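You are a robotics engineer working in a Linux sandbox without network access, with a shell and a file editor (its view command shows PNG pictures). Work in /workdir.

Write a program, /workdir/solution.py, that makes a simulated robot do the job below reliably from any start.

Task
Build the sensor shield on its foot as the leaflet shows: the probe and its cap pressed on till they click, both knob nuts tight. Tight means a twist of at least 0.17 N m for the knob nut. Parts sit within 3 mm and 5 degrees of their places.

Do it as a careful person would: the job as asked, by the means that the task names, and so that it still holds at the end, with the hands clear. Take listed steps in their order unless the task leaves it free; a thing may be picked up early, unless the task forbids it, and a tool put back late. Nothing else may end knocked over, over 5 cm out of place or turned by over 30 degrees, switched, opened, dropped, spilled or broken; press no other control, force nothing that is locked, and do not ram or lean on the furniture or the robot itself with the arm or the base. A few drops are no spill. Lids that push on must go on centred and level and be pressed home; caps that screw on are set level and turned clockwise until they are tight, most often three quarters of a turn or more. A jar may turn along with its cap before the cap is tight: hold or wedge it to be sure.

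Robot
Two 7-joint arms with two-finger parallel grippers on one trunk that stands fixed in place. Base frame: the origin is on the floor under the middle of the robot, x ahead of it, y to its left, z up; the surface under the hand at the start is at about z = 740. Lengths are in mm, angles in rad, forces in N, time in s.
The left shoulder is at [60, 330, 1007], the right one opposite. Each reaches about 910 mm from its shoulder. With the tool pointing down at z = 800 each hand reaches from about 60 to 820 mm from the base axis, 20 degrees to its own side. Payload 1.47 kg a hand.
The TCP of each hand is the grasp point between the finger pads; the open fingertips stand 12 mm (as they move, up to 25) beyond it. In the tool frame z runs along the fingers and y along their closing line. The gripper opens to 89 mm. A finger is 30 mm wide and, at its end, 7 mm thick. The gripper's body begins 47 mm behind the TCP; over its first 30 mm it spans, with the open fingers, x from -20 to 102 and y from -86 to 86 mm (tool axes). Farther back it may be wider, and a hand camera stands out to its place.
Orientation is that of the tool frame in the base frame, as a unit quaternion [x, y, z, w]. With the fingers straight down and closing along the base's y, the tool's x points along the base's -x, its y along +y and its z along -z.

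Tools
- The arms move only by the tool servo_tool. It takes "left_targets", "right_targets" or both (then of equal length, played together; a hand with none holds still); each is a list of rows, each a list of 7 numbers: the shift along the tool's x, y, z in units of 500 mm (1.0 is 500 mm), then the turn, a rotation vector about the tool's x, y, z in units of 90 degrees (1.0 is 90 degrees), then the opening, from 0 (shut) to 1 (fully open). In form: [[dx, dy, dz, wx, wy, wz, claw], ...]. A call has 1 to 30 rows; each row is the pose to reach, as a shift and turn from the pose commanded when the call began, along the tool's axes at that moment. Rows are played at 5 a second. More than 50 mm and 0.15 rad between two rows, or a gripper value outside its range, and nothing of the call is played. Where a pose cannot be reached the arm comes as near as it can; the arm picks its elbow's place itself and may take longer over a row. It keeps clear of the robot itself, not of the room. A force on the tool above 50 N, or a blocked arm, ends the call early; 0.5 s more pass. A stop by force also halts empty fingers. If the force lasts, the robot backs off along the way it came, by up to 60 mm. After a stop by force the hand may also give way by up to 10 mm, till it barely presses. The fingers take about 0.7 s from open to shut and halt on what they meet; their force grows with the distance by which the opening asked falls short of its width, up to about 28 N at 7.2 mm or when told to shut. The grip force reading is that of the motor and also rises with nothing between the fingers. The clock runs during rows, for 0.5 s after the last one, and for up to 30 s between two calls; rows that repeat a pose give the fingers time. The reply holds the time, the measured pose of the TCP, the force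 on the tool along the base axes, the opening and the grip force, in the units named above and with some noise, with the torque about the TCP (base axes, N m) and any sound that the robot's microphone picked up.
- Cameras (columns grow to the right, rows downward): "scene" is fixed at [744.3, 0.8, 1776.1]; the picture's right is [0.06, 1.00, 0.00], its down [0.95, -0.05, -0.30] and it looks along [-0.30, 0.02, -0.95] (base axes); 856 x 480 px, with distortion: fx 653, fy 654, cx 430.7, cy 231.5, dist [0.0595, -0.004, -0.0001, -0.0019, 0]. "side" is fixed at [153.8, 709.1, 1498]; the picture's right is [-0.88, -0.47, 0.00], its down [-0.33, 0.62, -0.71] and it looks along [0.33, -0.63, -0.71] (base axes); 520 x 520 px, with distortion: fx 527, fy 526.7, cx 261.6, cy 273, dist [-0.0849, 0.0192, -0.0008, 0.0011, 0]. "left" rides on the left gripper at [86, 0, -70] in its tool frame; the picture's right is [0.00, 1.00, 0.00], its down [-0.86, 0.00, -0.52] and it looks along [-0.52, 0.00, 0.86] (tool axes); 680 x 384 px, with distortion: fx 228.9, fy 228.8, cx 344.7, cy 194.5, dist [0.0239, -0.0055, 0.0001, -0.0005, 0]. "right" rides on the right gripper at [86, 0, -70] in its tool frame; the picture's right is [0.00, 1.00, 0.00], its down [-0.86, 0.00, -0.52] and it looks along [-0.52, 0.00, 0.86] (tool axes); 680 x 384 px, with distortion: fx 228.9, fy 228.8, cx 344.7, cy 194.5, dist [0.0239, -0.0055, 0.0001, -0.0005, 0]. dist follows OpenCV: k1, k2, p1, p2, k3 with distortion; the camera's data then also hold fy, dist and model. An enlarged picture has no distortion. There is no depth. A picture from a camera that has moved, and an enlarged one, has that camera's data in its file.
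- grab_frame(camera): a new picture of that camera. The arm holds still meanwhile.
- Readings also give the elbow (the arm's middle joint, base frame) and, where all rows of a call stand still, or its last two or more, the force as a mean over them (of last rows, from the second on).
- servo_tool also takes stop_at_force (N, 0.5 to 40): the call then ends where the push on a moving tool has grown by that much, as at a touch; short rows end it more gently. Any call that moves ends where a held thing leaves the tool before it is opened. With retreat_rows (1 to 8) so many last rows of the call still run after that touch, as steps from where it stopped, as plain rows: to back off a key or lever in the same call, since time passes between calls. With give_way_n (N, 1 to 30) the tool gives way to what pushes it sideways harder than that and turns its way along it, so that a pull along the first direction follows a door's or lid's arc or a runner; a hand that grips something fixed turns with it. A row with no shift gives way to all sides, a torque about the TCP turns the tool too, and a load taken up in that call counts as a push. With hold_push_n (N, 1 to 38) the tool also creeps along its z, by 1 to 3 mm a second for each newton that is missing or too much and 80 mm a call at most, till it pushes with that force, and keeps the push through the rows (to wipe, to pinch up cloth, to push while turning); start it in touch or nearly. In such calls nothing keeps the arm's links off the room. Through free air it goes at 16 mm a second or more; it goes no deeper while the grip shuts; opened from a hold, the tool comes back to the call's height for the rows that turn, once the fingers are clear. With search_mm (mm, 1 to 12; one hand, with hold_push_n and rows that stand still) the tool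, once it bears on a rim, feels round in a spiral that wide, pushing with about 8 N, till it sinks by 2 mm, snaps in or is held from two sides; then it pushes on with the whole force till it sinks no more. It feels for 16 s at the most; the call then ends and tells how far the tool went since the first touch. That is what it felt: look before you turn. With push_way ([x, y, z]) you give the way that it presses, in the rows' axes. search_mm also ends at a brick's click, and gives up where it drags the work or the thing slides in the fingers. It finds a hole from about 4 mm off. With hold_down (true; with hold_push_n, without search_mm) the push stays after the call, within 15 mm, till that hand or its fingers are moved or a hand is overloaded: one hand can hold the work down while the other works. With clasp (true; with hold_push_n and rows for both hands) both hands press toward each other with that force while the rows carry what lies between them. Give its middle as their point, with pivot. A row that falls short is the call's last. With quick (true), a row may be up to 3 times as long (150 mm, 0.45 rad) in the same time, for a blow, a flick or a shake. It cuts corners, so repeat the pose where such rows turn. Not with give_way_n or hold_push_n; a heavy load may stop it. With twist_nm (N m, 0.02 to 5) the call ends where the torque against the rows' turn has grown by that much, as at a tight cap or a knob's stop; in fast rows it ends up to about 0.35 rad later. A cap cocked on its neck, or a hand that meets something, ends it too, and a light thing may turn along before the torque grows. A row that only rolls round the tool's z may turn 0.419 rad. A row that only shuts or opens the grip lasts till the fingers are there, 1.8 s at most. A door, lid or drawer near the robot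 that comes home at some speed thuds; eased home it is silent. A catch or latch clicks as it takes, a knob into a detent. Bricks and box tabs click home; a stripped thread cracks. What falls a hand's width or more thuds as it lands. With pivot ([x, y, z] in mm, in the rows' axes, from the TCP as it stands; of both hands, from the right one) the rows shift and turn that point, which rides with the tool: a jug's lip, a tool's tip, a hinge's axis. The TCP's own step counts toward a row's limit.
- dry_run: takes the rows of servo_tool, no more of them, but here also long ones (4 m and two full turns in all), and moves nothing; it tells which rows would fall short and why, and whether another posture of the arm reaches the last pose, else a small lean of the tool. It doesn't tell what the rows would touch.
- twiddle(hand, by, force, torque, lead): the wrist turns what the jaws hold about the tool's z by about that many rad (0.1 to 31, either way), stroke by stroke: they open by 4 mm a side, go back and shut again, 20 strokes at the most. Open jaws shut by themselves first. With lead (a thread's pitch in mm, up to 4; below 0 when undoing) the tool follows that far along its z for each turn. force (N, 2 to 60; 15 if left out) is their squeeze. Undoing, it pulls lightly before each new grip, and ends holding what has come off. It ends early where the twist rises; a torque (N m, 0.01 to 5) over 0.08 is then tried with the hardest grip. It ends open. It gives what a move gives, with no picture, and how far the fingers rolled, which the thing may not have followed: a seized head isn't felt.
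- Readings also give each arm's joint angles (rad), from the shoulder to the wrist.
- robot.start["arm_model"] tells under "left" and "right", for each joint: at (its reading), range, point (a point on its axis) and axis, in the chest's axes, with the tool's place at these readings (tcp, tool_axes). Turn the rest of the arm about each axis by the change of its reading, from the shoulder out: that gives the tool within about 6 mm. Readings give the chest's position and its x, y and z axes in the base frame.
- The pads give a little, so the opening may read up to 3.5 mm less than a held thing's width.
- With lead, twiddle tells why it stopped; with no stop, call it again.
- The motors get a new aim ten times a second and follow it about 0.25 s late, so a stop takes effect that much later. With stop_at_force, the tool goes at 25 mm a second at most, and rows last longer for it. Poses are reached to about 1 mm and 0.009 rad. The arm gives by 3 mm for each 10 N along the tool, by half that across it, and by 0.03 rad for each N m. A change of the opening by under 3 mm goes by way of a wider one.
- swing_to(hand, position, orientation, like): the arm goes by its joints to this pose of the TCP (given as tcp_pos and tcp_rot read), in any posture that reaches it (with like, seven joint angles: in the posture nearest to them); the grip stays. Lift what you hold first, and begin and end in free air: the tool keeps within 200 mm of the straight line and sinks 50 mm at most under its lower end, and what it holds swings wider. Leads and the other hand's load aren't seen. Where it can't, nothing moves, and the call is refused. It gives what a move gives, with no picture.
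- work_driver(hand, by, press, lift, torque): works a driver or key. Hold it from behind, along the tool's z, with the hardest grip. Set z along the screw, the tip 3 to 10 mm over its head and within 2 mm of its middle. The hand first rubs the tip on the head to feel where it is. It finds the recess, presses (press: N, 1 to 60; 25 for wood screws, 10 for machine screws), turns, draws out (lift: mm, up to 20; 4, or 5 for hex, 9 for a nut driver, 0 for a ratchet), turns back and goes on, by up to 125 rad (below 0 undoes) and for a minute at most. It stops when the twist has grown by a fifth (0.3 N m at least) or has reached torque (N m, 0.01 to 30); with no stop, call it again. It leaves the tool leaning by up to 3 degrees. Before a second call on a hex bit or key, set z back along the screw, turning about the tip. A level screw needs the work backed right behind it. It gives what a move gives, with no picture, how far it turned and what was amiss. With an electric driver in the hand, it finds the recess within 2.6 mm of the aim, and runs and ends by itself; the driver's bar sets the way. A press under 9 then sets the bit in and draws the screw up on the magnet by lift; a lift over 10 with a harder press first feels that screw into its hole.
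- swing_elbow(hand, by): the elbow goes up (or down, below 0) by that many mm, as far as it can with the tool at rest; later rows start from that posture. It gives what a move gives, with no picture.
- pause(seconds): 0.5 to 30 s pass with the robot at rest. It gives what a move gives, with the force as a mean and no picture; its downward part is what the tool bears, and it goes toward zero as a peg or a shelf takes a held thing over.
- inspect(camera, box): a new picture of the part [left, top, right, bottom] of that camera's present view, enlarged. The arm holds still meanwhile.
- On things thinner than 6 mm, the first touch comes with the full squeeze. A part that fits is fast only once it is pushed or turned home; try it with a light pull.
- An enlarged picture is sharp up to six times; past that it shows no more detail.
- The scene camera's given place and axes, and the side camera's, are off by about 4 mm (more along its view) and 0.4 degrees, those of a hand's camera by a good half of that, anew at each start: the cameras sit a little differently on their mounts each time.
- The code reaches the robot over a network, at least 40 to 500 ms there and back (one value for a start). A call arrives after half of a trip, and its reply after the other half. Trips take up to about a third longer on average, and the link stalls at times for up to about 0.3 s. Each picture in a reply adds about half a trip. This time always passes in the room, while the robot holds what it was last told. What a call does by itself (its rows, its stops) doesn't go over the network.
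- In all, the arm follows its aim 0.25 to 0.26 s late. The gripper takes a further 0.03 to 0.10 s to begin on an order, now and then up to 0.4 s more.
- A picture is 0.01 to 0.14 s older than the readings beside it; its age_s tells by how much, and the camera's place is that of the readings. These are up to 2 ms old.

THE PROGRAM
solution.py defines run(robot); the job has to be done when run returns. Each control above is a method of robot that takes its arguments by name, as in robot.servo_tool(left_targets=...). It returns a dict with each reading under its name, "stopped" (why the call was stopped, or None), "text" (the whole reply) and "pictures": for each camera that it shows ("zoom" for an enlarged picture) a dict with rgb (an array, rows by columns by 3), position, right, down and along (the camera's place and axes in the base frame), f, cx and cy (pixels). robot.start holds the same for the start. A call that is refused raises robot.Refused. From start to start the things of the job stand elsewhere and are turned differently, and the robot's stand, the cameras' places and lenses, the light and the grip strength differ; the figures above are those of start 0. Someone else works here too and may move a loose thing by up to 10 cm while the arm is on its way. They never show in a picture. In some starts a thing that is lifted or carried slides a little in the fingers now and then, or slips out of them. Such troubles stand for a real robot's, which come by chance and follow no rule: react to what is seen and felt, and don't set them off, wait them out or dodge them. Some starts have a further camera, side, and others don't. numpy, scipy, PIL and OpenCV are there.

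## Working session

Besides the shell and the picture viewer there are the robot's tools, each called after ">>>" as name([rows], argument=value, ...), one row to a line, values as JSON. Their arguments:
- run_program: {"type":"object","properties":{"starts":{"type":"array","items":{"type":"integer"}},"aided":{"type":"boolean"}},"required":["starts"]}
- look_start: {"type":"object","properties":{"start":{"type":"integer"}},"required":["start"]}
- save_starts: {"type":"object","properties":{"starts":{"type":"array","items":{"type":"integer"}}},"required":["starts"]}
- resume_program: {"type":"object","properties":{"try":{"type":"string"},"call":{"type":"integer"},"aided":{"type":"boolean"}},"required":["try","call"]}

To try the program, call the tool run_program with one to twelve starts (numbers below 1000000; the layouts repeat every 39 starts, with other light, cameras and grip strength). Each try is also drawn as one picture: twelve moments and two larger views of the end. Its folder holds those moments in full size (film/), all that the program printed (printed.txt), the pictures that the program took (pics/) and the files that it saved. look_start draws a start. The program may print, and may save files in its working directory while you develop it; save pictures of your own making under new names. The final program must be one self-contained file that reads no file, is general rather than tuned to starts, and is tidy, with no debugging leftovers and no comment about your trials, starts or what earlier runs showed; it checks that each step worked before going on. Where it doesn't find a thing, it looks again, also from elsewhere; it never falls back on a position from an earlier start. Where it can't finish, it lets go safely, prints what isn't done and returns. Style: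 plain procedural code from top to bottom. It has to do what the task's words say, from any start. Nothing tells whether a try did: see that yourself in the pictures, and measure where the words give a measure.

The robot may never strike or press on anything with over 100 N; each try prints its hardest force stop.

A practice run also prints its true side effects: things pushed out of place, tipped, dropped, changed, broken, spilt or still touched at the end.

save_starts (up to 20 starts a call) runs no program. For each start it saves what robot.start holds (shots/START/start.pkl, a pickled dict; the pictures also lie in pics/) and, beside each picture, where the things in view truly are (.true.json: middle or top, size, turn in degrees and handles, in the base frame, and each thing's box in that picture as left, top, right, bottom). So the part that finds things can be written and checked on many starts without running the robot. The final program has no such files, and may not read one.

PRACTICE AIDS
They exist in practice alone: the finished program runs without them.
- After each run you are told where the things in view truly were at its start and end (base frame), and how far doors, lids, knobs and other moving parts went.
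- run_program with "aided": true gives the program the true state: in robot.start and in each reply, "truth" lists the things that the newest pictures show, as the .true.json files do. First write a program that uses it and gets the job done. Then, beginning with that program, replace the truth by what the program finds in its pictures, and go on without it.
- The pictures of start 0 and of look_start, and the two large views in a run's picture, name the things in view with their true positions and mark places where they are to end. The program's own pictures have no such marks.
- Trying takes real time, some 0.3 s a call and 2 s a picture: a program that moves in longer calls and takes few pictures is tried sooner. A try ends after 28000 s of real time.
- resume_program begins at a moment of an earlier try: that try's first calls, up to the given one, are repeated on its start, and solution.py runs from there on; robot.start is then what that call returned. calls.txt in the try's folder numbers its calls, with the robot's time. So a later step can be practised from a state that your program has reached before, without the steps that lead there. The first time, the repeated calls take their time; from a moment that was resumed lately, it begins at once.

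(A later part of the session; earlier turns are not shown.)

>>> run_program(starts=[154,155,156,157,158,159,160,161,162,163,164,165])

```text
start 154: the program ran to its end; ended at 1803 s after 840 calls; force stops 0; side effects: none; picture: runs/033_start154/film.png
truly, at the start (base frame, mm): shield spacer middle [759.0, 117.0, 759.0], turned 35.0 degrees; shield spacer middle [725.0, -218.0, 759.0], turned 51.0 degrees; louvre ring middle [535.0, 335.0, 763.0], turned -90.0 degrees; shield spacer middle [504.0, 228.0, 759.0], turned -14.0 degrees; shield spacer middle [711.0, 252.0, 759.0], turned 97.0 degrees; louvre ring middle [535.0, 485.0, 763.0], turned -90.0 degrees; shield spacer middle [589.0, -239.0, 748.0], turned -55.0 degrees; shield spacer middle [439.0, -155.0, 748.0], turned 124.0 degrees; louvre ring middle [685.0, 335.0, 763.0], turned -90.0 degrees; shield spacer middle [590.0, 57.0, 759.0], turned -97.0 degrees; shield spacer middle [538.0, 137.0, 759.0], turned -152.0 degrees; louvre ring middle [685.0, 485.0, 763.0], turned -90.0 degrees; shield spacer middle [533.0, 56.0, 759.0], turned -19.0 degrees; shield spacer middle [439.0, 69.0, 748.0], turned 157.0 degrees; shield roof middle [680.0, 0.0, 764.0], turned -90.0 degrees; temperature probe middle [531.0, 14.0, 775.0], turned -123.0 degrees
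truly, at the end (base frame, mm): shield spacer middle [635.0, 207.0, 812.0], turned 8.0 degrees; shield spacer middle [633.0, 134.0, 830.0], turned 166.0 degrees; louvre ring middle [635.0, 171.0, 802.0], turned -92.0 degrees; shield spacer middle [635.0, 207.0, 849.0], turned -30.0 degrees; shield spacer middle [635.0, 208.0, 775.0], turned 81.0 degrees; louvre ring middle [634.0, 170.0, 838.0], turned -92.0 degrees; shield spacer middle [633.0, 134.0, 849.0], turned -75.0 degrees; shield spacer middle [635.0, 208.0, 830.0], turned -168.0 degrees; louvre ring middle [634.0, 170.0, 783.0], turned -92.0 degrees; shield spacer middle [632.0, 134.0, 775.0], turned -119.0 degrees; shield spacer middle [635.0, 207.0, 793.0], turned -144.0 degrees; louvre ring middle [633.0, 171.0, 820.0], turned -92.0 degrees; shield spacer middle [632.0, 134.0, 793.0], turned 57.0 degrees; shield spacer middle [634.0, 133.0, 812.0], turned -129.0 degrees; shield roof middle [633.0, 172.0, 858.0], turned -92.0 degrees; temperature probe middle [634.0, 171.0, 791.0], turned -80.0 degrees
Trying a spacer of level 1 again: the spacer is not between the fingers.
The sensor shield is built.

start 155: the program ran to its end; ended at 1233 s after 678 calls; force stops 0; side effects: none; picture: runs/033_start155/film.png
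truly, at the start (base frame, mm): shield spacer middle [423.0, 130.0, 759.0], turned 149.0 degrees; shield spacer middle [446.0, 71.0, 759.0], turned 47.0 degrees; louvre ring middle [435.0, 235.0, 763.0], turned -90.0 degrees; shield spacer middle [359.0, 142.0, 759.0], turned 133.0 degrees; shield spacer middle [655.0, -14.0, 759.0], turned -144.0 degrees; louvre ring middle [435.0, 385.0, 763.0], turned -90.0 degrees; shield spacer middle [471.0, -120.0, 759.0], turned -174.0 degrees; shield spacer middle [546.0, -345.0, 748.0], turned -69.0 degrees; louvre ring middle [585.0, 235.0, 763.0], turned -90.0 degrees; shield spacer middle [441.0, -5.0, 759.0], turned -82.0 degrees; shield spacer middle [648.0, 29.0, 759.0], turned 120.0 degrees; louvre ring middle [585.0, 385.0, 763.0], turned -90.0 degrees; shield spacer middle [393.0, -354.0, 748.0], turned -9.0 degrees; shield spacer middle [696.0, -215.0, 748.0], turned 52.0 degrees; shield roof middle [580.0, -100.0, 764.0], turned -90.0 degrees; temperature probe middle [338.0, 28.0, 764.0], turned 90.0 degrees
truly, at the end (base frame, mm): shield spacer middle [531.0, 109.0, 793.0], turned 156.0 degrees; shield spacer middle [532.0, 109.0, 775.0], turned 109.0 degrees; louvre ring middle [531.0, 71.0, 802.0], turned -91.0 degrees; shield spacer middle [532.0, 108.0, 830.0], turned 108.0 degrees; shield spacer middle [532.0, 108.0, 812.0], turned -98.0 degrees; louvre ring middle [531.0, 71.0, 838.0], turned -92.0 degrees; shield spacer middle [531.0, 35.0, 812.0], turned -166.0 degrees; shield spacer middle [530.0, 35.0, 849.0], turned -70.0 degrees; louvre ring middle [531.0, 71.0, 783.0], turned -91.0 degrees; shield spacer middle [530.0, 34.0, 775.0], turned -54.0 degrees; shield spacer middle [530.0, 35.0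, 793.0], turned 150.0 degrees; louvre ring middle [532.0, 72.0, 820.0], turned -91.0 degrees; shield spacer middle [533.0, 109.0, 849.0], turned -38.0 degrees; shield spacer middle [530.0, 35.0, 830.0], turned 54.0 degrees; shield roof middle [532.0, 73.0, 858.0], turned -92.0 degrees; temperature probe middle [531.0, 72.0, 791.0], turned 43.0 degrees
Trying ring 4 again: the ring is not between the fingers.
The sensor shield is built.

start 156: the program ran to its end; ended at 1395 s after 665 calls; force stops 0; side effects: none; picture: runs/033_start156/film.png
truly, at the start (base frame, mm): shield spacer middle [327.0, -320.0, 748.0], turned 9.0 degrees; shield spacer middle [547.0, 155.0, 759.0], turned 97.0 degrees; louvre ring middle [435.0, 235.0, 763.0], turned -90.0 degrees; shield spacer middle [439.0, -90.0, 759.0], turned 155.0 degrees; shield spacer middle [479.0, -89.0, 759.0], turned -63.0 degrees; louvre ring middle [435.0, 385.0, 763.0], turned -90.0 degrees; shield spacer middle [551.0, -341.0, 746.0], turned -2.0 degrees; shield spacer middle [444.0, 12.0, 759.0], turned 118.0 degrees; louvre ring middle [585.0, 235.0, 763.0], turned -90.0 degrees; shield spacer middle [360.0, -52.0, 759.0], turned -97.0 degrees; shield spacer middle [336.0, 19.0, 748.0], turned -129.0 degrees; louvre ring middle [585.0, 385.0, 763.0], turned -90.0 degrees; shield spacer middle [663.0, -146.0, 759.0], turned -131.0 degrees; shield spacer middle [336.0, -156.0, 748.0], turned -26.0 degrees; shield roof middle [580.0, -100.0, 764.0], turned -90.0 degrees; temperature probe middle [439.0, 90.0, 775.0], turned 111.0 degrees
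truly, at the end (base frame, mm): shield spacer middle [531.0, 105.0, 812.0], turned 69.0 degrees; shield spacer middle [531.0, 106.0, 775.0], turned 61.0 degrees; louvre ring middle [530.0, 68.0, 783.0], turned -93.0 degrees; shield spacer middle [528.0, 32.0, 812.0], turned 111.0 degrees; shield spacer middle [531.0, 105.0, 793.0], turned -58.0 degrees; louvre ring middle [529.0, 68.0, 838.0], turned -94.0 degrees; shield spacer middle [527.0, 32.0, 849.0], turned -41.0 degrees; shield spacer middle [527.0, 32.0, 775.0], turned 114.0 degrees; louvre ring middle [528.0, 68.0, 802.0], turned -93.0 degrees; shield spacer middle [527.0, 31.0, 793.0], turned -101.0 degrees; shield spacer middle [531.0, 105.0, 830.0], turned 140.0 degrees; louvre ring middle [530.0, 68.0, 820.0], turned -94.0 degrees; shield spacer middle [527.0, 32.0, 830.0], turned -131.0 degrees; shield spacer middle [532.0, 105.0, 849.0], turned -24.0 degrees; shield roof middle [529.0, 69.0, 858.0], turned -94.0 degrees; temperature probe middle [529.0, 69.0, 791.0], turned 108.0 degrees
The sensor shield is built.

start 157: the program ran to its end; ended at 1558 s after 859 calls; force stops 0; side effects: none; picture: runs/033_start157/film.png
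truly, at the start (base frame, mm): shield spacer middle [372.0, -155.0, 748.0], turned -57.0 degrees; shield spacer middle [391.0, 291.0, 746.0], turned -97.0 degrees; louvre ring middle [485.0, 285.0, 763.0], turned -90.0 degrees; shield spacer middle [577.0, 29.0, 759.0], turned 83.0 degrees; shield spacer middle [711.0, -77.0, 759.0], turned -3.0 degrees; louvre ring middle [485.0, 435.0, 763.0], turned -90.0 degrees; shield spacer middle [551.0, -23.0, 759.0], turned -161.0 degrees; shield spacer middle [417.0, -291.0, 748.0], turned -88.0 degrees; louvre ring middle [635.0, 285.0, 763.0], turned -90.0 degrees; shield spacer middle [386.0, -78.0, 746.0], turned -84.0 degrees; shield spacer middle [732.0, -222.0, 748.0], turned -58.0 degrees; louvre ring middle [635.0, 435.0, 763.0], turned -90.0 degrees; shield spacer middle [504.0, -302.0, 746.0], turned 1.0 degrees; shield spacer middle [380.0, -45.0, 748.0], turned 8.0 degrees; shield roof middle [630.0, -50.0, 764.0], turned -90.0 degrees; temperature probe middle [679.0, 80.0, 775.0], turned -169.0 degrees
truly, at the end (base frame, mm): shield spacer middle [582.0, 156.0, 793.0], turned -6.0 degrees; shield spacer middle [581.0, 83.0, 849.0], turned 7.0 degrees; louvre ring middle [581.0, 119.0, 802.0], turned -91.0 degrees; shield spacer middle [581.0, 156.0, 775.0], turned 77.0 degrees; shield spacer middle [581.0, 83.0, 793.0], turned -15.0 degrees; louvre ring middle [581.0, 120.0, 838.0], turned -90.0 degrees; shield spacer middle [580.0, 83.0, 775.0], turned -160.0 degrees; shield spacer middle [581.0, 84.0, 830.0], turned -103.0 degrees; louvre ring middle [580.0, 119.0, 783.0], turned -90.0 degrees; shield spacer middle [581.0, 156.0, 849.0], turned 142.0 degrees; shield spacer middle [581.0, 156.0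, 830.0], turned 30.0 degrees; louvre ring middle [581.0, 119.0, 820.0], turned -90.0 degrees; shield spacer middle [581.0, 83.0, 812.0], turned -22.0 degrees; shield spacer middle [581.0, 156.0, 812.0], turned 34.0 degrees; shield roof middle [581.0, 121.0, 858.0], turned -91.0 degrees; temperature probe middle [581.0, 120.0, 791.0], turned 167.0 degrees
The sensor shield is built.

start 158: the program ran to its end; ended at 1502 s after 709 calls; force stops 0; side effects: none; picture: runs/033_start158/film.png
truly, at the start (base frame, mm): shield spacer middle [547.0, -68.0, 759.0], turned 39.0 degrees; shield spacer middle [746.0, -262.0, 746.0], turned 84.0 degrees; louvre ring middle [493.0, 177.0, 763.0], turned 77.0 degrees; shield spacer middle [391.0, -100.0, 746.0], turned 90.0 degrees; shield spacer middle [415.0, -179.0, 759.0], turned 130.0 degrees; louvre ring middle [485.0, 335.0, 763.0], turned -90.0 degrees; shield spacer middle [417.0, -399.0, 748.0], turned 156.0 degrees; shield spacer middle [509.0, -62.0, 759.0], turned 15.0 degrees; louvre ring middle [635.0, 185.0, 763.0], turned -90.0 degrees; shield spacer middle [389.0, -234.0, 748.0], turned 50.0 degrees; shield spacer middle [734.0, -287.0, 748.0], turned -46.0 degrees; louvre ring middle [635.0, 335.0, 763.0], turned -90.0 degrees; shield spacer middle [481.0, -238.0, 759.0], turned 93.0 degrees; shield spacer middle [385.0, -148.0, 748.0], turned -15.0 degrees; shield roof middle [630.0, -150.0, 764.0], turned -90.0 degrees; temperature probe middle [391.0, 272.0, 764.0], turned -169.0 degrees
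truly, at the end (base frame, mm): shield spacer middle [581.0, 58.0, 775.0], turned 97.0 degrees; shield spacer middle [580.0, -15.0, 849.0], turned -9.0 degrees; louvre ring middle [581.0, 21.0, 783.0], turned 89.0 degrees; shield spacer middle [580.0, -15.0, 830.0], turned -143.0 degrees; shield spacer middle [581.0, 58.0, 793.0], turned 170.0 degrees; louvre ring middle [580.0, 20.0, 838.0], turned -91.0 degrees; shield spacer middle [581.0, 57.0, 830.0], turned 129.0 degrees; shield spacer middle [580.0, -17.0, 775.0], turned 21.0 degrees; louvre ring middle [581.0, 21.0, 802.0], turned -91.0 degrees; shield spacer middle [580.0, -16.0, 812.0], turned 140.0 degrees; shield spacer middle [581.0, 58.0, 849.0], turned 1.0 degrees; louvre ring middle [580.0, 20.0, 820.0], turned -91.0 degrees; shield spacer middle [580.0, -15.0, 793.0], turned 66.0 degrees; shield spacer middle [581.0, 58.0, 812.0], turned 61.0 degrees; shield roof middle [581.0, 22.0, 858.0], turned -91.0 degrees; temperature probe middle [581.0, 21.0, 791.0], turned 161.0 degrees
The sensor shield is built.

start 159: the program ran to its end; ended at 1230 s after 632 calls; force stops 0; side effects: none; picture: runs/033_start159/film.png
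truly, at the start (base frame, mm): shield spacer middle [358.0, 181.0, 759.0], turned 174.0 degrees; shield spacer middle [369.0, -15.0, 759.0], turned 180.0 degrees; louvre ring middle [440.0, 253.0, 763.0], turned -178.0 degrees; shield spacer middle [682.0, -181.0, 748.0], turned -85.0 degrees; shield spacer middle [327.0, -164.0, 748.0], turned -95.0 degrees; louvre ring middle [435.0, 435.0, 763.0], turned -90.0 degrees; shield spacer middle [415.0, -273.0, 759.0], turned 18.0 degrees; shield spacer middle [393.0, -94.0, 759.0], turned -98.0 degrees; louvre ring middle [604.0, 260.0, 763.0], turned 80.0 degrees; shield spacer middle [541.0, -269.0, 759.0], turned 127.0 degrees; shield spacer middle [339.0, -46.0, 748.0], turned 65.0 degrees; louvre ring middle [585.0, 435.0, 763.0], turned -90.0 degrees; shield spacer middle [588.0, -252.0, 759.0], turned 172.0 degrees; shield spacer middle [333.0, -109.0, 748.0], turned -64.0 degrees; shield roof middle [580.0, -50.0, 764.0], turned -90.0 degrees; temperature probe middle [332.0, 340.0, 764.0], turned 25.0 degrees
truly, at the end (base frame, mm): shield spacer middle [530.0, 158.0, 775.0], turned -145.0 degrees; shield spacer middle [530.0, 85.0, 775.0], turned -164.0 degrees; louvre ring middle [529.0, 120.0, 802.0], turned -91.0 degrees; shield spacer middle [530.0, 85.0, 849.0], turned -83.0 degrees; shield spacer middle [531.0, 158.0, 793.0], turned -42.0 degrees; louvre ring middle [529.0, 121.0, 838.0], turned -91.0 degrees; shield spacer middle [530.0, 158.0, 812.0], turned 82.0 degrees; shield spacer middle [530.0, 84.0, 812.0], turned 66.0 degrees; louvre ring middle [531.0, 121.0, 783.0], turned 89.0 degrees; shield spacer middle [531.0, 158.0, 849.0], turned 90.0 degrees; shield spacer middle [531.0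, 158.0, 830.0], turned 158.0 degrees; louvre ring middle [530.0, 122.0, 820.0], turned -91.0 degrees; shield spacer middle [530.0, 84.0, 830.0], turned 175.0 degrees; shield spacer middle [529.0, 84.0, 793.0], turned -28.0 degrees; shield roof middle [530.0, 122.0, 858.0], turned -91.0 degrees; temperature probe middle [530.0, 121.0, 791.0], turned 54.0 degrees
The sensor shield is built.

start 160: the program ran to its end; ended at 1545 s after 728 calls; force stops 0; side effects: none; picture: runs/033_start160/film.png
truly, at the start (base frame, mm): shield spacer middle [341.0, 304.0, 748.0], turned 135.0 degrees; shield spacer middle [327.0, 270.0, 746.0], turned 82.0 degrees; louvre ring middle [435.0, 285.0, 763.0], turned -90.0 degrees; shield spacer middle [654.0, 68.0, 759.0], turned 137.0 degrees; shield spacer middle [501.0, -287.0, 748.0], turned -54.0 degrees; louvre ring middle [435.0, 435.0, 763.0], turned -90.0 degrees; shield spacer middle [684.0, -242.0, 748.0], turned 71.0 degrees; shield spacer middle [336.0, 102.0, 748.0], turned -51.0 degrees; louvre ring middle [585.0, 285.0, 763.0], turned -90.0 degrees; shield spacer middle [324.0, -17.0, 748.0], turned -115.0 degrees; shield spacer middle [369.0, -88.0, 759.0], turned -176.0 degrees; louvre ring middle [585.0, 435.0, 763.0], turned -90.0 degrees; shield spacer middle [663.0, -26.0, 759.0], turned -53.0 degrees; shield spacer middle [488.0, -69.0, 759.0], turned 70.0 degrees; shield roof middle [580.0, -50.0, 764.0], turned -90.0 degrees; temperature probe middle [326.0, 412.0, 748.0], turned -89.0 degrees
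truly, at the end (base frame, mm): shield spacer middle [531.0, 86.0, 830.0], turned -161.0 degrees; shield spacer middle [529.0, 159.0, 830.0], turned -20.0 degrees; louvre ring middle [530.0, 122.0, 802.0], turned -88.0 degrees; shield spacer middle [529.0, 159.0, 775.0], turned 79.0 degrees; shield spacer middle [529.0, 159.0, 849.0], turned -71.0 degrees; louvre ring middle [531.0, 123.0, 838.0], turned -89.0 degrees; shield spacer middle [531.0, 86.0, 849.0], turned 45.0 degrees; shield spacer middle [531.0, 86.0, 812.0], turned 24.0 degrees; louvre ring middle [530.0, 121.0, 783.0], turned -89.0 degrees; shield spacer middle [531.0, 86.0, 793.0], turned -48.0 degrees; shield spacer middle [529.0, 159.0, 812.0], turned -157.0 degrees; louvre ring middle [529.0, 123.0, 820.0], turned -89.0 degrees; shield spacer middle [530.0, 159.0, 793.0], turned 4.0 degrees; shield spacer middle [532.0, 85.0, 775.0], turned 96.0 degrees; shield roof middle [531.0, 123.0, 858.0], turned -88.0 degrees; temperature probe middle [530.0, 122.0, 791.0], turned 169.0 degrees
Trying a spacer of level 1 again: the spacer is not between the fingers.
The sensor shield is built.

start 161: the program ran to its end; ended at 1295 s after 691 calls; force stops 0; side effects: none; picture: runs/033_start161/film.png
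truly, at the start (base frame, mm): shield spacer middle [567.0, 204.0, 759.0], turned -156.0 degrees; shield spacer middle [633.0, 60.0, 759.0], turned 176.0 degrees; louvre ring middle [435.0, 285.0, 763.0], turned -90.0 degrees; shield spacer middle [356.0, 188.0, 759.0], turned -171.0 degrees; shield spacer middle [662.0, 125.0, 759.0], turned 91.0 degrees; louvre ring middle [435.0, 435.0, 763.0], turned -90.0 degrees; shield spacer middle [374.0, -7.0, 759.0], turned 84.0 degrees; shield spacer middle [691.0, -145.0, 748.0], turned -135.0 degrees; louvre ring middle [585.0, 285.0, 763.0], turned -90.0 degrees; shield spacer middle [328.0, -52.0, 748.0], turned -13.0 degrees; shield spacer middle [471.0, -299.0, 748.0], turned -67.0 degrees; louvre ring middle [585.0, 435.0, 763.0], turned -90.0 degrees; shield spacer middle [322.0, -239.0, 746.0], turned -89.0 degrees; shield spacer middle [340.0, -293.0, 748.0], turned 70.0 degrees; shield roof middle [580.0, -50.0, 764.0], turned -90.0 degrees; temperature probe middle [445.0, 8.0, 775.0], turned 133.0 degrees
truly, at the end (base frame, mm): shield spacer middle [531.0, 158.0, 793.0], turned -177.0 degrees; shield spacer middle [532.0, 158.0, 775.0], turned -141.0 degrees; louvre ring middle [530.0, 121.0, 802.0], turned -90.0 degrees; shield spacer middle [531.0, 84.0, 775.0], turned 176.0 degrees; shield spacer middle [531.0, 84.0, 793.0], turned 136.0 degrees; louvre ring middle [531.0, 121.0, 838.0], turned -91.0 degrees; shield spacer middle [531.0, 158.0, 812.0], turned 142.0 degrees; shield spacer middle [532.0, 158.0, 830.0], turned -135.0 degrees; louvre ring middle [531.0, 121.0, 783.0], turned -91.0 degrees; shield spacer middle [531.0, 85.0, 812.0], turned 30.0 degrees; shield spacer middle [532.0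, 85.0, 830.0], turned -85.0 degrees; louvre ring middle [532.0, 121.0, 820.0], turned -90.0 degrees; shield spacer middle [531.0, 85.0, 849.0], turned 108.0 degrees; shield spacer middle [532.0, 158.0, 849.0], turned 49.0 degrees; shield roof middle [532.0, 122.0, 858.0], turned -91.0 degrees; temperature probe middle [531.0, 121.0, 791.0], turned 88.0 degrees
The sensor shield is built.

start 162: the program ran to its end; ended at 1263 s after 689 calls; force stops 0; side effects: none; picture: runs/033_start162/film.png
truly, at the start (base frame, mm): shield spacer middle [378.0, -32.0, 759.0], turned 116.0 degrees; shield spacer middle [496.0, 201.0, 759.0], turned -167.0 degrees; louvre ring middle [326.0, 278.0, 763.0], turned 95.0 degrees; shield spacer middle [577.0, 93.0, 759.0], turned 73.0 degrees; shield spacer middle [266.0, 70.0, 746.0], turned -83.0 degrees; louvre ring middle [385.0, 435.0, 763.0], turned -90.0 degrees; shield spacer middle [466.0, -294.0, 748.0], turned -161.0 degrees; shield spacer middle [272.0, 111.0, 748.0], turned 147.0 degrees; louvre ring middle [535.0, 285.0, 763.0], turned -90.0 degrees; shield spacer middle [332.0, -272.0, 759.0], turned 81.0 degrees; shield spacer middle [289.0, -143.0, 746.0], turned 144.0 degrees; louvre ring middle [535.0, 435.0, 763.0], turned -90.0 degrees; shield spacer middle [553.0, -272.0, 759.0], turned -37.0 degrees; shield spacer middle [279.0, -3.0, 748.0], turned -138.0 degrees; shield roof middle [500.0, -36.0, 764.0], turned -4.0 degrees; temperature probe middle [441.0, 301.0, 775.0], turned 21.0 degrees
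truly, at the end (base frame, mm): shield spacer middle [481.0, 157.0, 793.0], turned 125.0 degrees; shield spacer middle [481.0, 157.0, 775.0], turned -165.0 degrees; louvre ring middle [481.0, 120.0, 802.0], turned 90.0 degrees; shield spacer middle [481.0, 83.0, 775.0], turned 71.0 degrees; shield spacer middle [481.0, 156.0, 830.0], turned 159.0 degrees; louvre ring middle [481.0, 119.0, 838.0], turned -90.0 degrees; shield spacer middle [481.0, 156.0, 849.0], turned -170.0 degrees; shield spacer middle [481.0, 83.0, 793.0], turned -143.0 degrees; louvre ring middle [480.0, 119.0, 783.0], turned -90.0 degrees; shield spacer middle [482.0, 83.0, 812.0], turned 139.0 degrees; shield spacer middle [481.0, 83.0, 849.0], turned -114.0 degrees; louvre ring middle [480.0, 119.0, 820.0], turned -90.0 degrees; shield spacer middle [481.0, 83.0, 830.0], turned -35.0 degrees; shield spacer middle [481.0, 156.0, 812.0], turned -80.0 degrees; shield roof middle [481.0, 120.0, 858.0], turned 90.0 degrees; temperature probe middle [481.0, 120.0, 791.0], turned 21.0 degrees
The sensor shield is built.

start 163: the program ran to its end; ended at 1731 s after 866 calls; force stops 0; side effects: none; picture: runs/033_start163/film.png
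truly, at the start (base frame, mm): shield spacer middle [338.0, -180.0, 748.0], turned 108.0 degrees; shield spacer middle [338.0, 310.0, 748.0], turned 121.0 degrees; louvre ring middle [435.0, 335.0, 763.0], turned -90.0 degrees; shield spacer middle [665.0, 126.0, 759.0], turned 48.0 degrees; shield spacer middle [404.0, -219.0, 759.0], turned -44.0 degrees; louvre ring middle [435.0, 485.0, 763.0], turned -90.0 degrees; shield spacer middle [336.0, -31.0, 748.0], turned 151.0 degrees; shield spacer middle [430.0, -25.0, 759.0], turned 127.0 degrees; louvre ring middle [585.0, 335.0, 763.0], turned -90.0 degrees; shield spacer middle [377.0, 30.0, 759.0], turned -86.0 degrees; shield spacer middle [655.0, 92.0, 759.0], turned 8.0 degrees; louvre ring middle [585.0, 485.0, 763.0], turned -90.0 degrees; shield spacer middle [334.0, -217.0, 748.0], turned 15.0 degrees; shield spacer middle [493.0, 20.0, 759.0], turned -96.0 degrees; shield roof middle [580.0, 0.0, 764.0], turned -90.0 degrees; temperature probe middle [326.0, -109.0, 764.0], turned 34.0 degrees
truly, at the end (base frame, mm): shield spacer middle [532.0, 206.0, 849.0], turned -154.0 degrees; shield spacer middle [532.0, 206.0, 830.0], turned 25.0 degrees; louvre ring middle [530.0, 168.0, 802.0], turned -91.0 degrees; shield spacer middle [531.0, 132.0, 849.0], turned 25.0 degrees; shield spacer middle [531.0, 206.0, 812.0], turned 23.0 degrees; louvre ring middle [531.0, 170.0, 838.0], turned -91.0 degrees; shield spacer middle [530.0, 133.0, 812.0], turned -98.0 degrees; shield spacer middle [531.0, 132.0, 793.0], turned 171.0 degrees; louvre ring middle [532.0, 168.0, 783.0], turned -91.0 degrees; shield spacer middle [531.0, 206.0, 793.0], turned -54.0 degrees; shield spacer middle [532.0, 206.0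, 775.0], turned 10.0 degrees; louvre ring middle [530.0, 168.0, 820.0], turned -91.0 degrees; shield spacer middle [531.0, 133.0, 830.0], turned 113.0 degrees; shield spacer middle [530.0, 132.0, 775.0], turned -124.0 degrees; shield roof middle [531.0, 170.0, 858.0], turned -90.0 degrees; temperature probe middle [531.0, 169.0, 791.0], turned -41.0 degrees
Trying a spacer of level 1 again: the spacer is not between the fingers.
The sensor shield is built.

start 164: the program ran to its end; ended at 1622 s after 747 calls; force stops 0; side effects: none; picture: runs/033_start164/film.png
truly, at the start (base frame, mm): shield spacer middle [335.0, 135.0, 746.0], turned -75.0 degrees; shield spacer middle [450.0, 36.0, 759.0], turned 180.0 degrees; louvre ring middle [398.0, 224.0, 763.0], turned 97.0 degrees; shield spacer middle [498.0, 222.0, 759.0], turned 24.0 degrees; shield spacer middle [623.0, 31.0, 759.0], turned 174.0 degrees; louvre ring middle [435.0, 385.0, 763.0], turned -90.0 degrees; shield spacer middle [324.0, -76.0, 748.0], turned 16.0 degrees; shield spacer middle [614.0, 129.0, 759.0], turned 119.0 degrees; louvre ring middle [585.0, 235.0, 763.0], turned -90.0 degrees; shield spacer middle [684.0, -167.0, 748.0], turned 46.0 degrees; shield spacer middle [435.0, -339.0, 748.0], turned -94.0 degrees; louvre ring middle [585.0, 385.0, 763.0], turned -90.0 degrees; shield spacer middle [467.0, -149.0, 759.0], turned -5.0 degrees; shield spacer middle [683.0, -276.0, 748.0], turned -19.0 degrees; shield roof middle [574.0, -76.0, 764.0], turned -177.0 degrees; temperature probe middle [481.0, -60.0, 775.0], turned 170.0 degrees
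truly, at the end (base frame, mm): shield spacer middle [530.0, 36.0, 849.0], turned 68.0 degrees; shield spacer middle [531.0, 36.0, 775.0], turned 139.0 degrees; louvre ring middle [530.0, 72.0, 783.0], turned 90.0 degrees; shield spacer middle [530.0, 36.0, 793.0], turned 53.0 degrees; shield spacer middle [531.0, 109.0, 775.0], turned 171.0 degrees; louvre ring middle [531.0, 73.0, 838.0], turned -90.0 degrees; shield spacer middle [530.0, 109.0, 812.0], turned 92.0 degrees; shield spacer middle [531.0, 109.0, 793.0], turned 106.0 degrees; louvre ring middle [530.0, 73.0, 802.0], turned -90.0 degrees; shield spacer middle [531.0, 109.0, 830.0], turned 47.0 degrees; shield spacer middle [531.0, 36.0, 830.0], turned -95.0 degrees; louvre ring middle [530.0, 73.0, 820.0], turned -90.0 degrees; shield spacer middle [531.0, 36.0, 812.0], turned 67.0 degrees; shield spacer middle [531.0, 109.0, 849.0], turned -26.0 degrees; shield roof middle [531.0, 73.0, 858.0], turned -89.0 degrees; temperature probe middle [531.0, 72.0, 791.0], turned 169.0 degrees
The sensor shield is built.

start 165: the program ran to its end; ended at 1154 s after 620 calls; force stops 0; side effects: none; picture: runs/033_start165/film.png
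truly, at the start (base frame, mm): shield spacer middle [328.0, -308.0, 748.0], turned 120.0 degrees; shield spacer middle [659.0, 9.0, 759.0], turned 106.0 degrees; louvre ring middle [435.0, 135.0, 763.0], turned -90.0 degrees; shield spacer middle [688.0, -292.0, 748.0], turned 180.0 degrees; shield spacer middle [663.0, -154.0, 759.0], turned -55.0 degrees; louvre ring middle [435.0, 285.0, 763.0], turned -90.0 degrees; shield spacer middle [337.0, 27.0, 748.0], turned 41.0 degrees; shield spacer middle [481.0, -200.0, 759.0], turned 75.0 degrees; louvre ring middle [585.0, 135.0, 763.0], turned -90.0 degrees; shield spacer middle [328.0, -116.0, 748.0], turned 124.0 degrees; shield spacer middle [364.0, -185.0, 759.0], turned 64.0 degrees; louvre ring middle [585.0, 285.0, 763.0], turned -90.0 degrees; shield spacer middle [680.0, -338.0, 748.0], turned -6.0 degrees; shield spacer middle [459.0, -422.0, 759.0], turned 67.0 degrees; shield roof middle [580.0, -200.0, 764.0], turned -90.0 degrees; temperature probe middle [332.0, 195.0, 764.0], turned -79.0 degrees
truly, at the end (base frame, mm): shield spacer middle [531.0, 8.0, 830.0], turned 100.0 degrees; shield spacer middle [531.0, 8.0, 775.0], turned 83.0 degrees; louvre ring middle [531.0, -28.0, 802.0], turned -90.0 degrees; shield spacer middle [530.0, -65.0, 812.0], turned -162.0 degrees; shield spacer middle [530.0, -65.0, 793.0], turned -60.0 degrees; louvre ring middle [531.0, -28.0, 838.0], turned -90.0 degrees; shield spacer middle [530.0, -65.0, 830.0], turned 129.0 degrees; shield spacer middle [531.0, -66.0, 775.0], turned 105.0 degrees; louvre ring middle [531.0, -28.0, 783.0], turned -90.0 degrees; shield spacer middle [530.0, 9.0, 793.0], turned 54.0 degrees; shield spacer middle [530.0, 8.0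, 812.0], turned 126.0 degrees; louvre ring middle [530.0, -30.0, 820.0], turned -90.0 degrees; shield spacer middle [531.0, -65.0, 849.0], turned -83.0 degrees; shield spacer middle [531.0, 9.0, 849.0], turned 78.0 degrees; shield roof middle [530.0, -28.0, 858.0], turned -90.0 degrees; temperature probe middle [531.0, -29.0, 791.0], turned -125.0 degrees
The sensor shield is built.
```

```bash
cd /workdir; cmp solution.py dev/final_b.py && cmp solution.py runs/033_start165/solution.py && echo same; python - <<'E'
from PIL import Image, ImageDraw
import glob,json
def zooms(s): return sorted(glob.glob(f'runs/033_start{s}/pics/*_zoom.png'),key=lambda f:int(f.split('/')[-1].split('_')[0]))
m=Image.new('RGB',(6*300,4*230))
for i,s in enumerate(range(154,166)):
    t=Image.open(zooms(s)[-1]); t=t.crop((90,0,590,385)).resize((300,230)); ImageDraw.Draw(t).text((5,5),str(s),fill=(255,0,0)); m.paste(t,((i%6)*300,(i//6)*460))
    t=Image.open(sorted(glob.glob(f'runs/033_start{s}/film/*'))[-1]); t=t.crop((190,50,530,310)).resize((300,230),Image.LANCZOS); m.paste(t,((i%6)*300,(i//6)*460+230))
m.save('last033.png')
for s in (154,155,160,163):
    z=zooms(s); print(s,len(z))
    n=len(z); cols=16; m=Image.new('RGB',(cols*120,((n+cols-1)//cols)*70))
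    for i,f in enumerate(z):
        t=Image.open(f).resize((120,68)); ImageDraw.Draw(t).text((2,2),str(i),fill=(255,0,0)); m.paste(t,((i%cols)*120,(i//cols)*70))
    m.save(f'all{s}.png')
ims=[Image.open(f'all{s}.png') for s in (154,160,163)]
m=Image.new('RGB',(1920,4*70*3+4*70+40))
for i,t in enumerate(ims): m.paste(t.crop((0,70,1920,350)),(0,i*290))
m.paste(Image.open('all155.png').crop((0,350,1920,630)),(0,870))
m.save('retry033.png')
E
```

```text
same
154 133
155 120
160 127
163 147
```

View /workdir/last033.png

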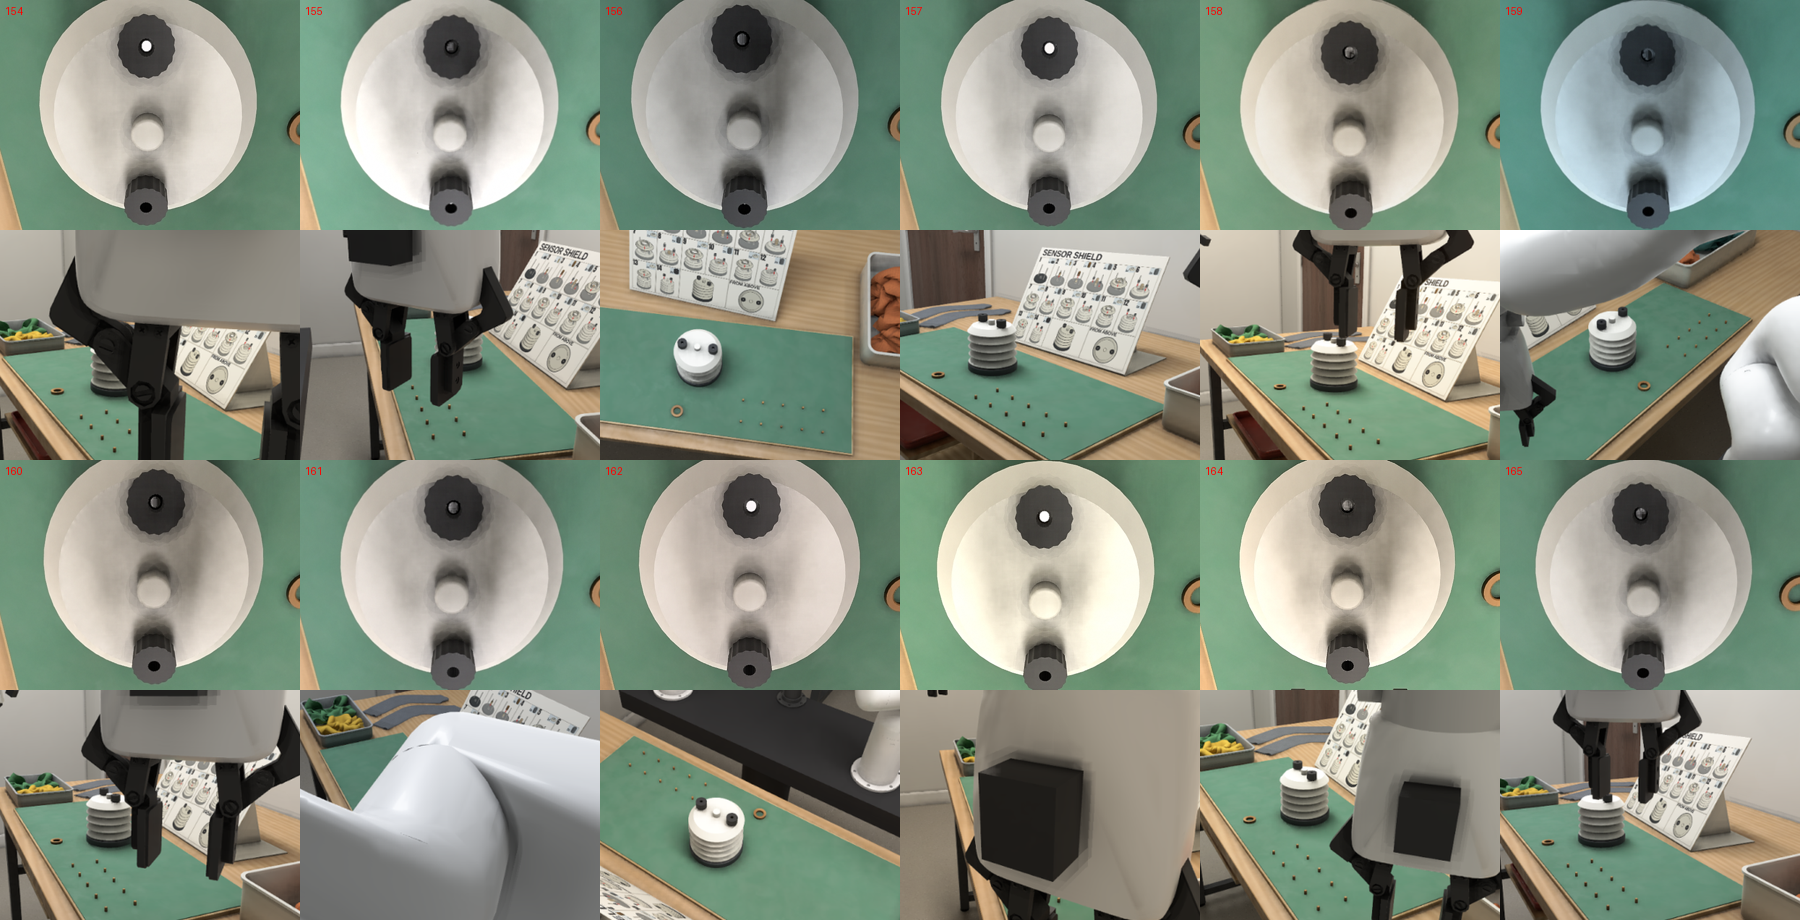

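View /workdir/retry033.png

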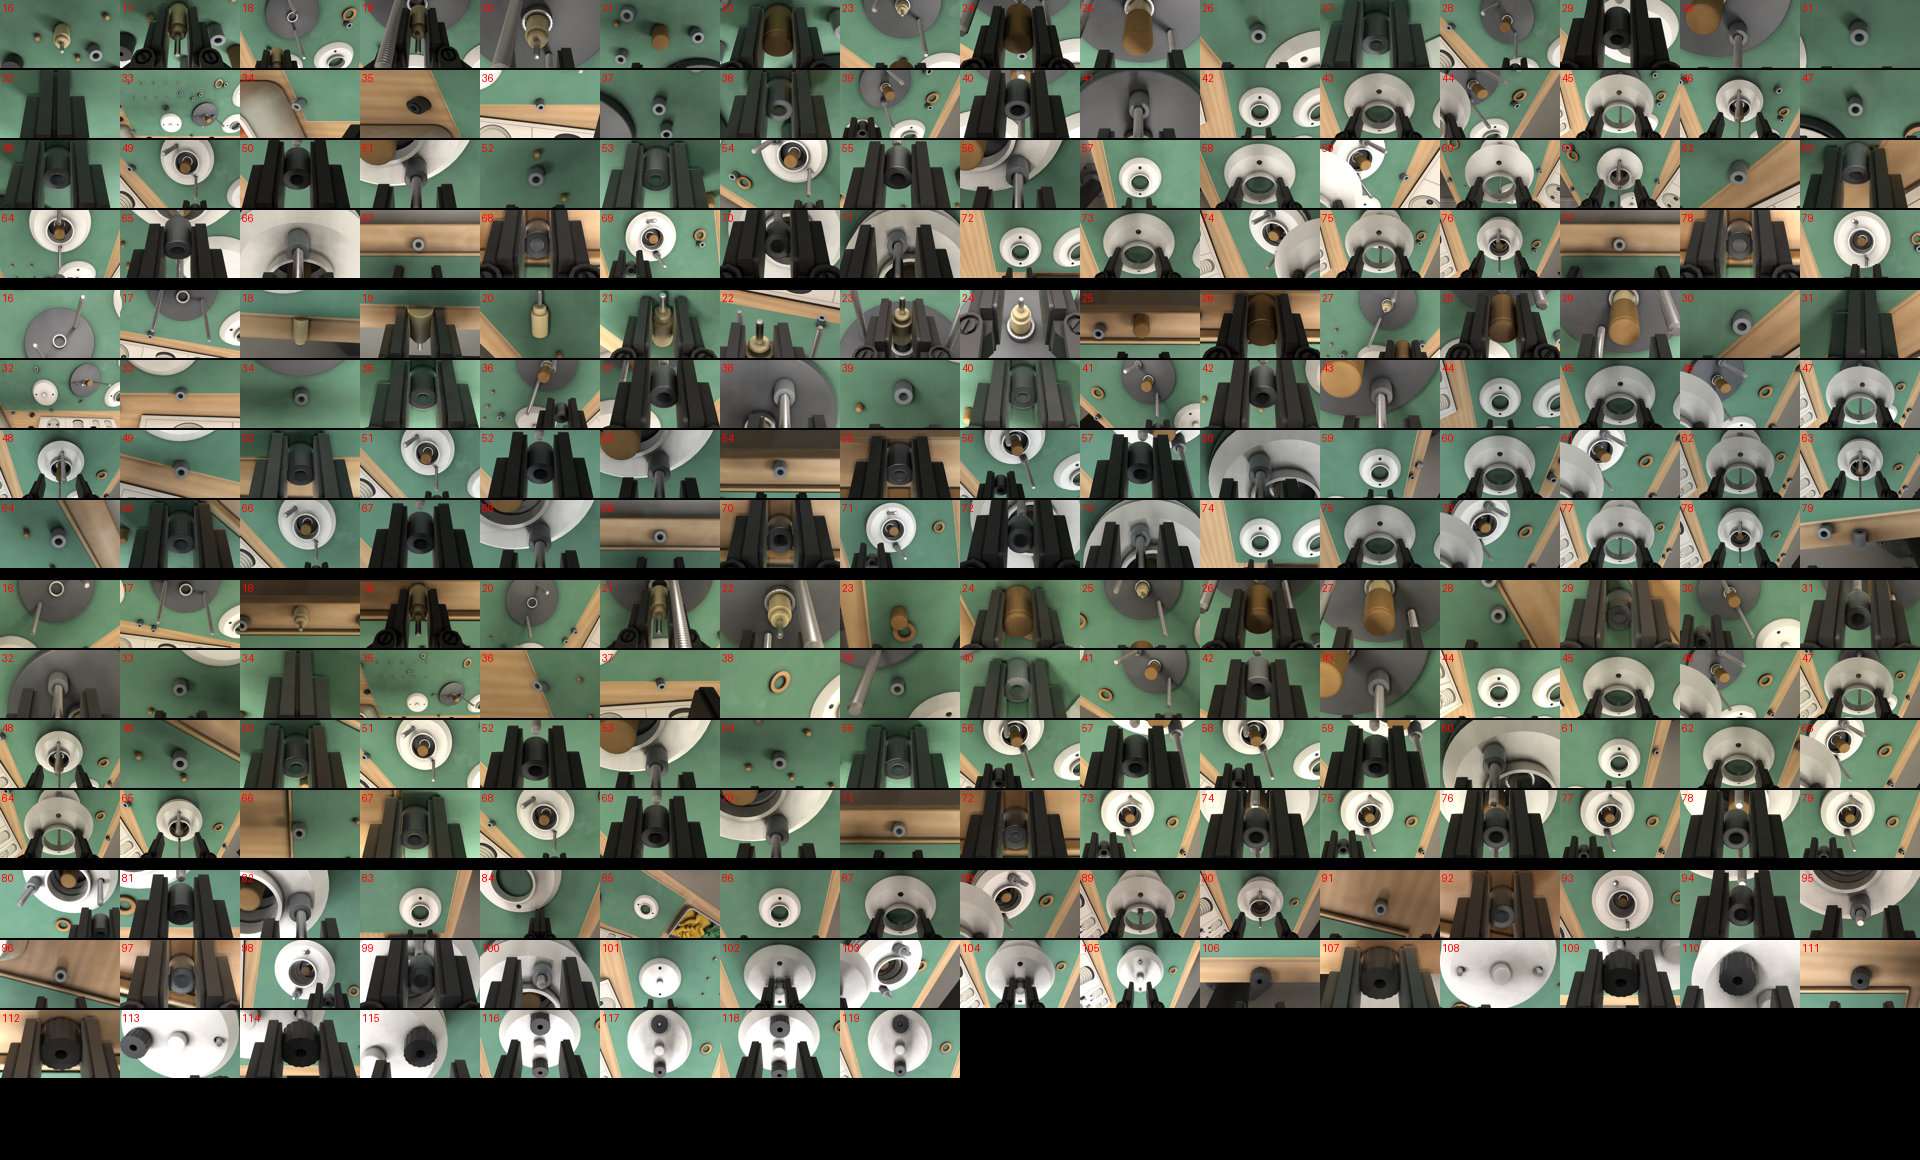

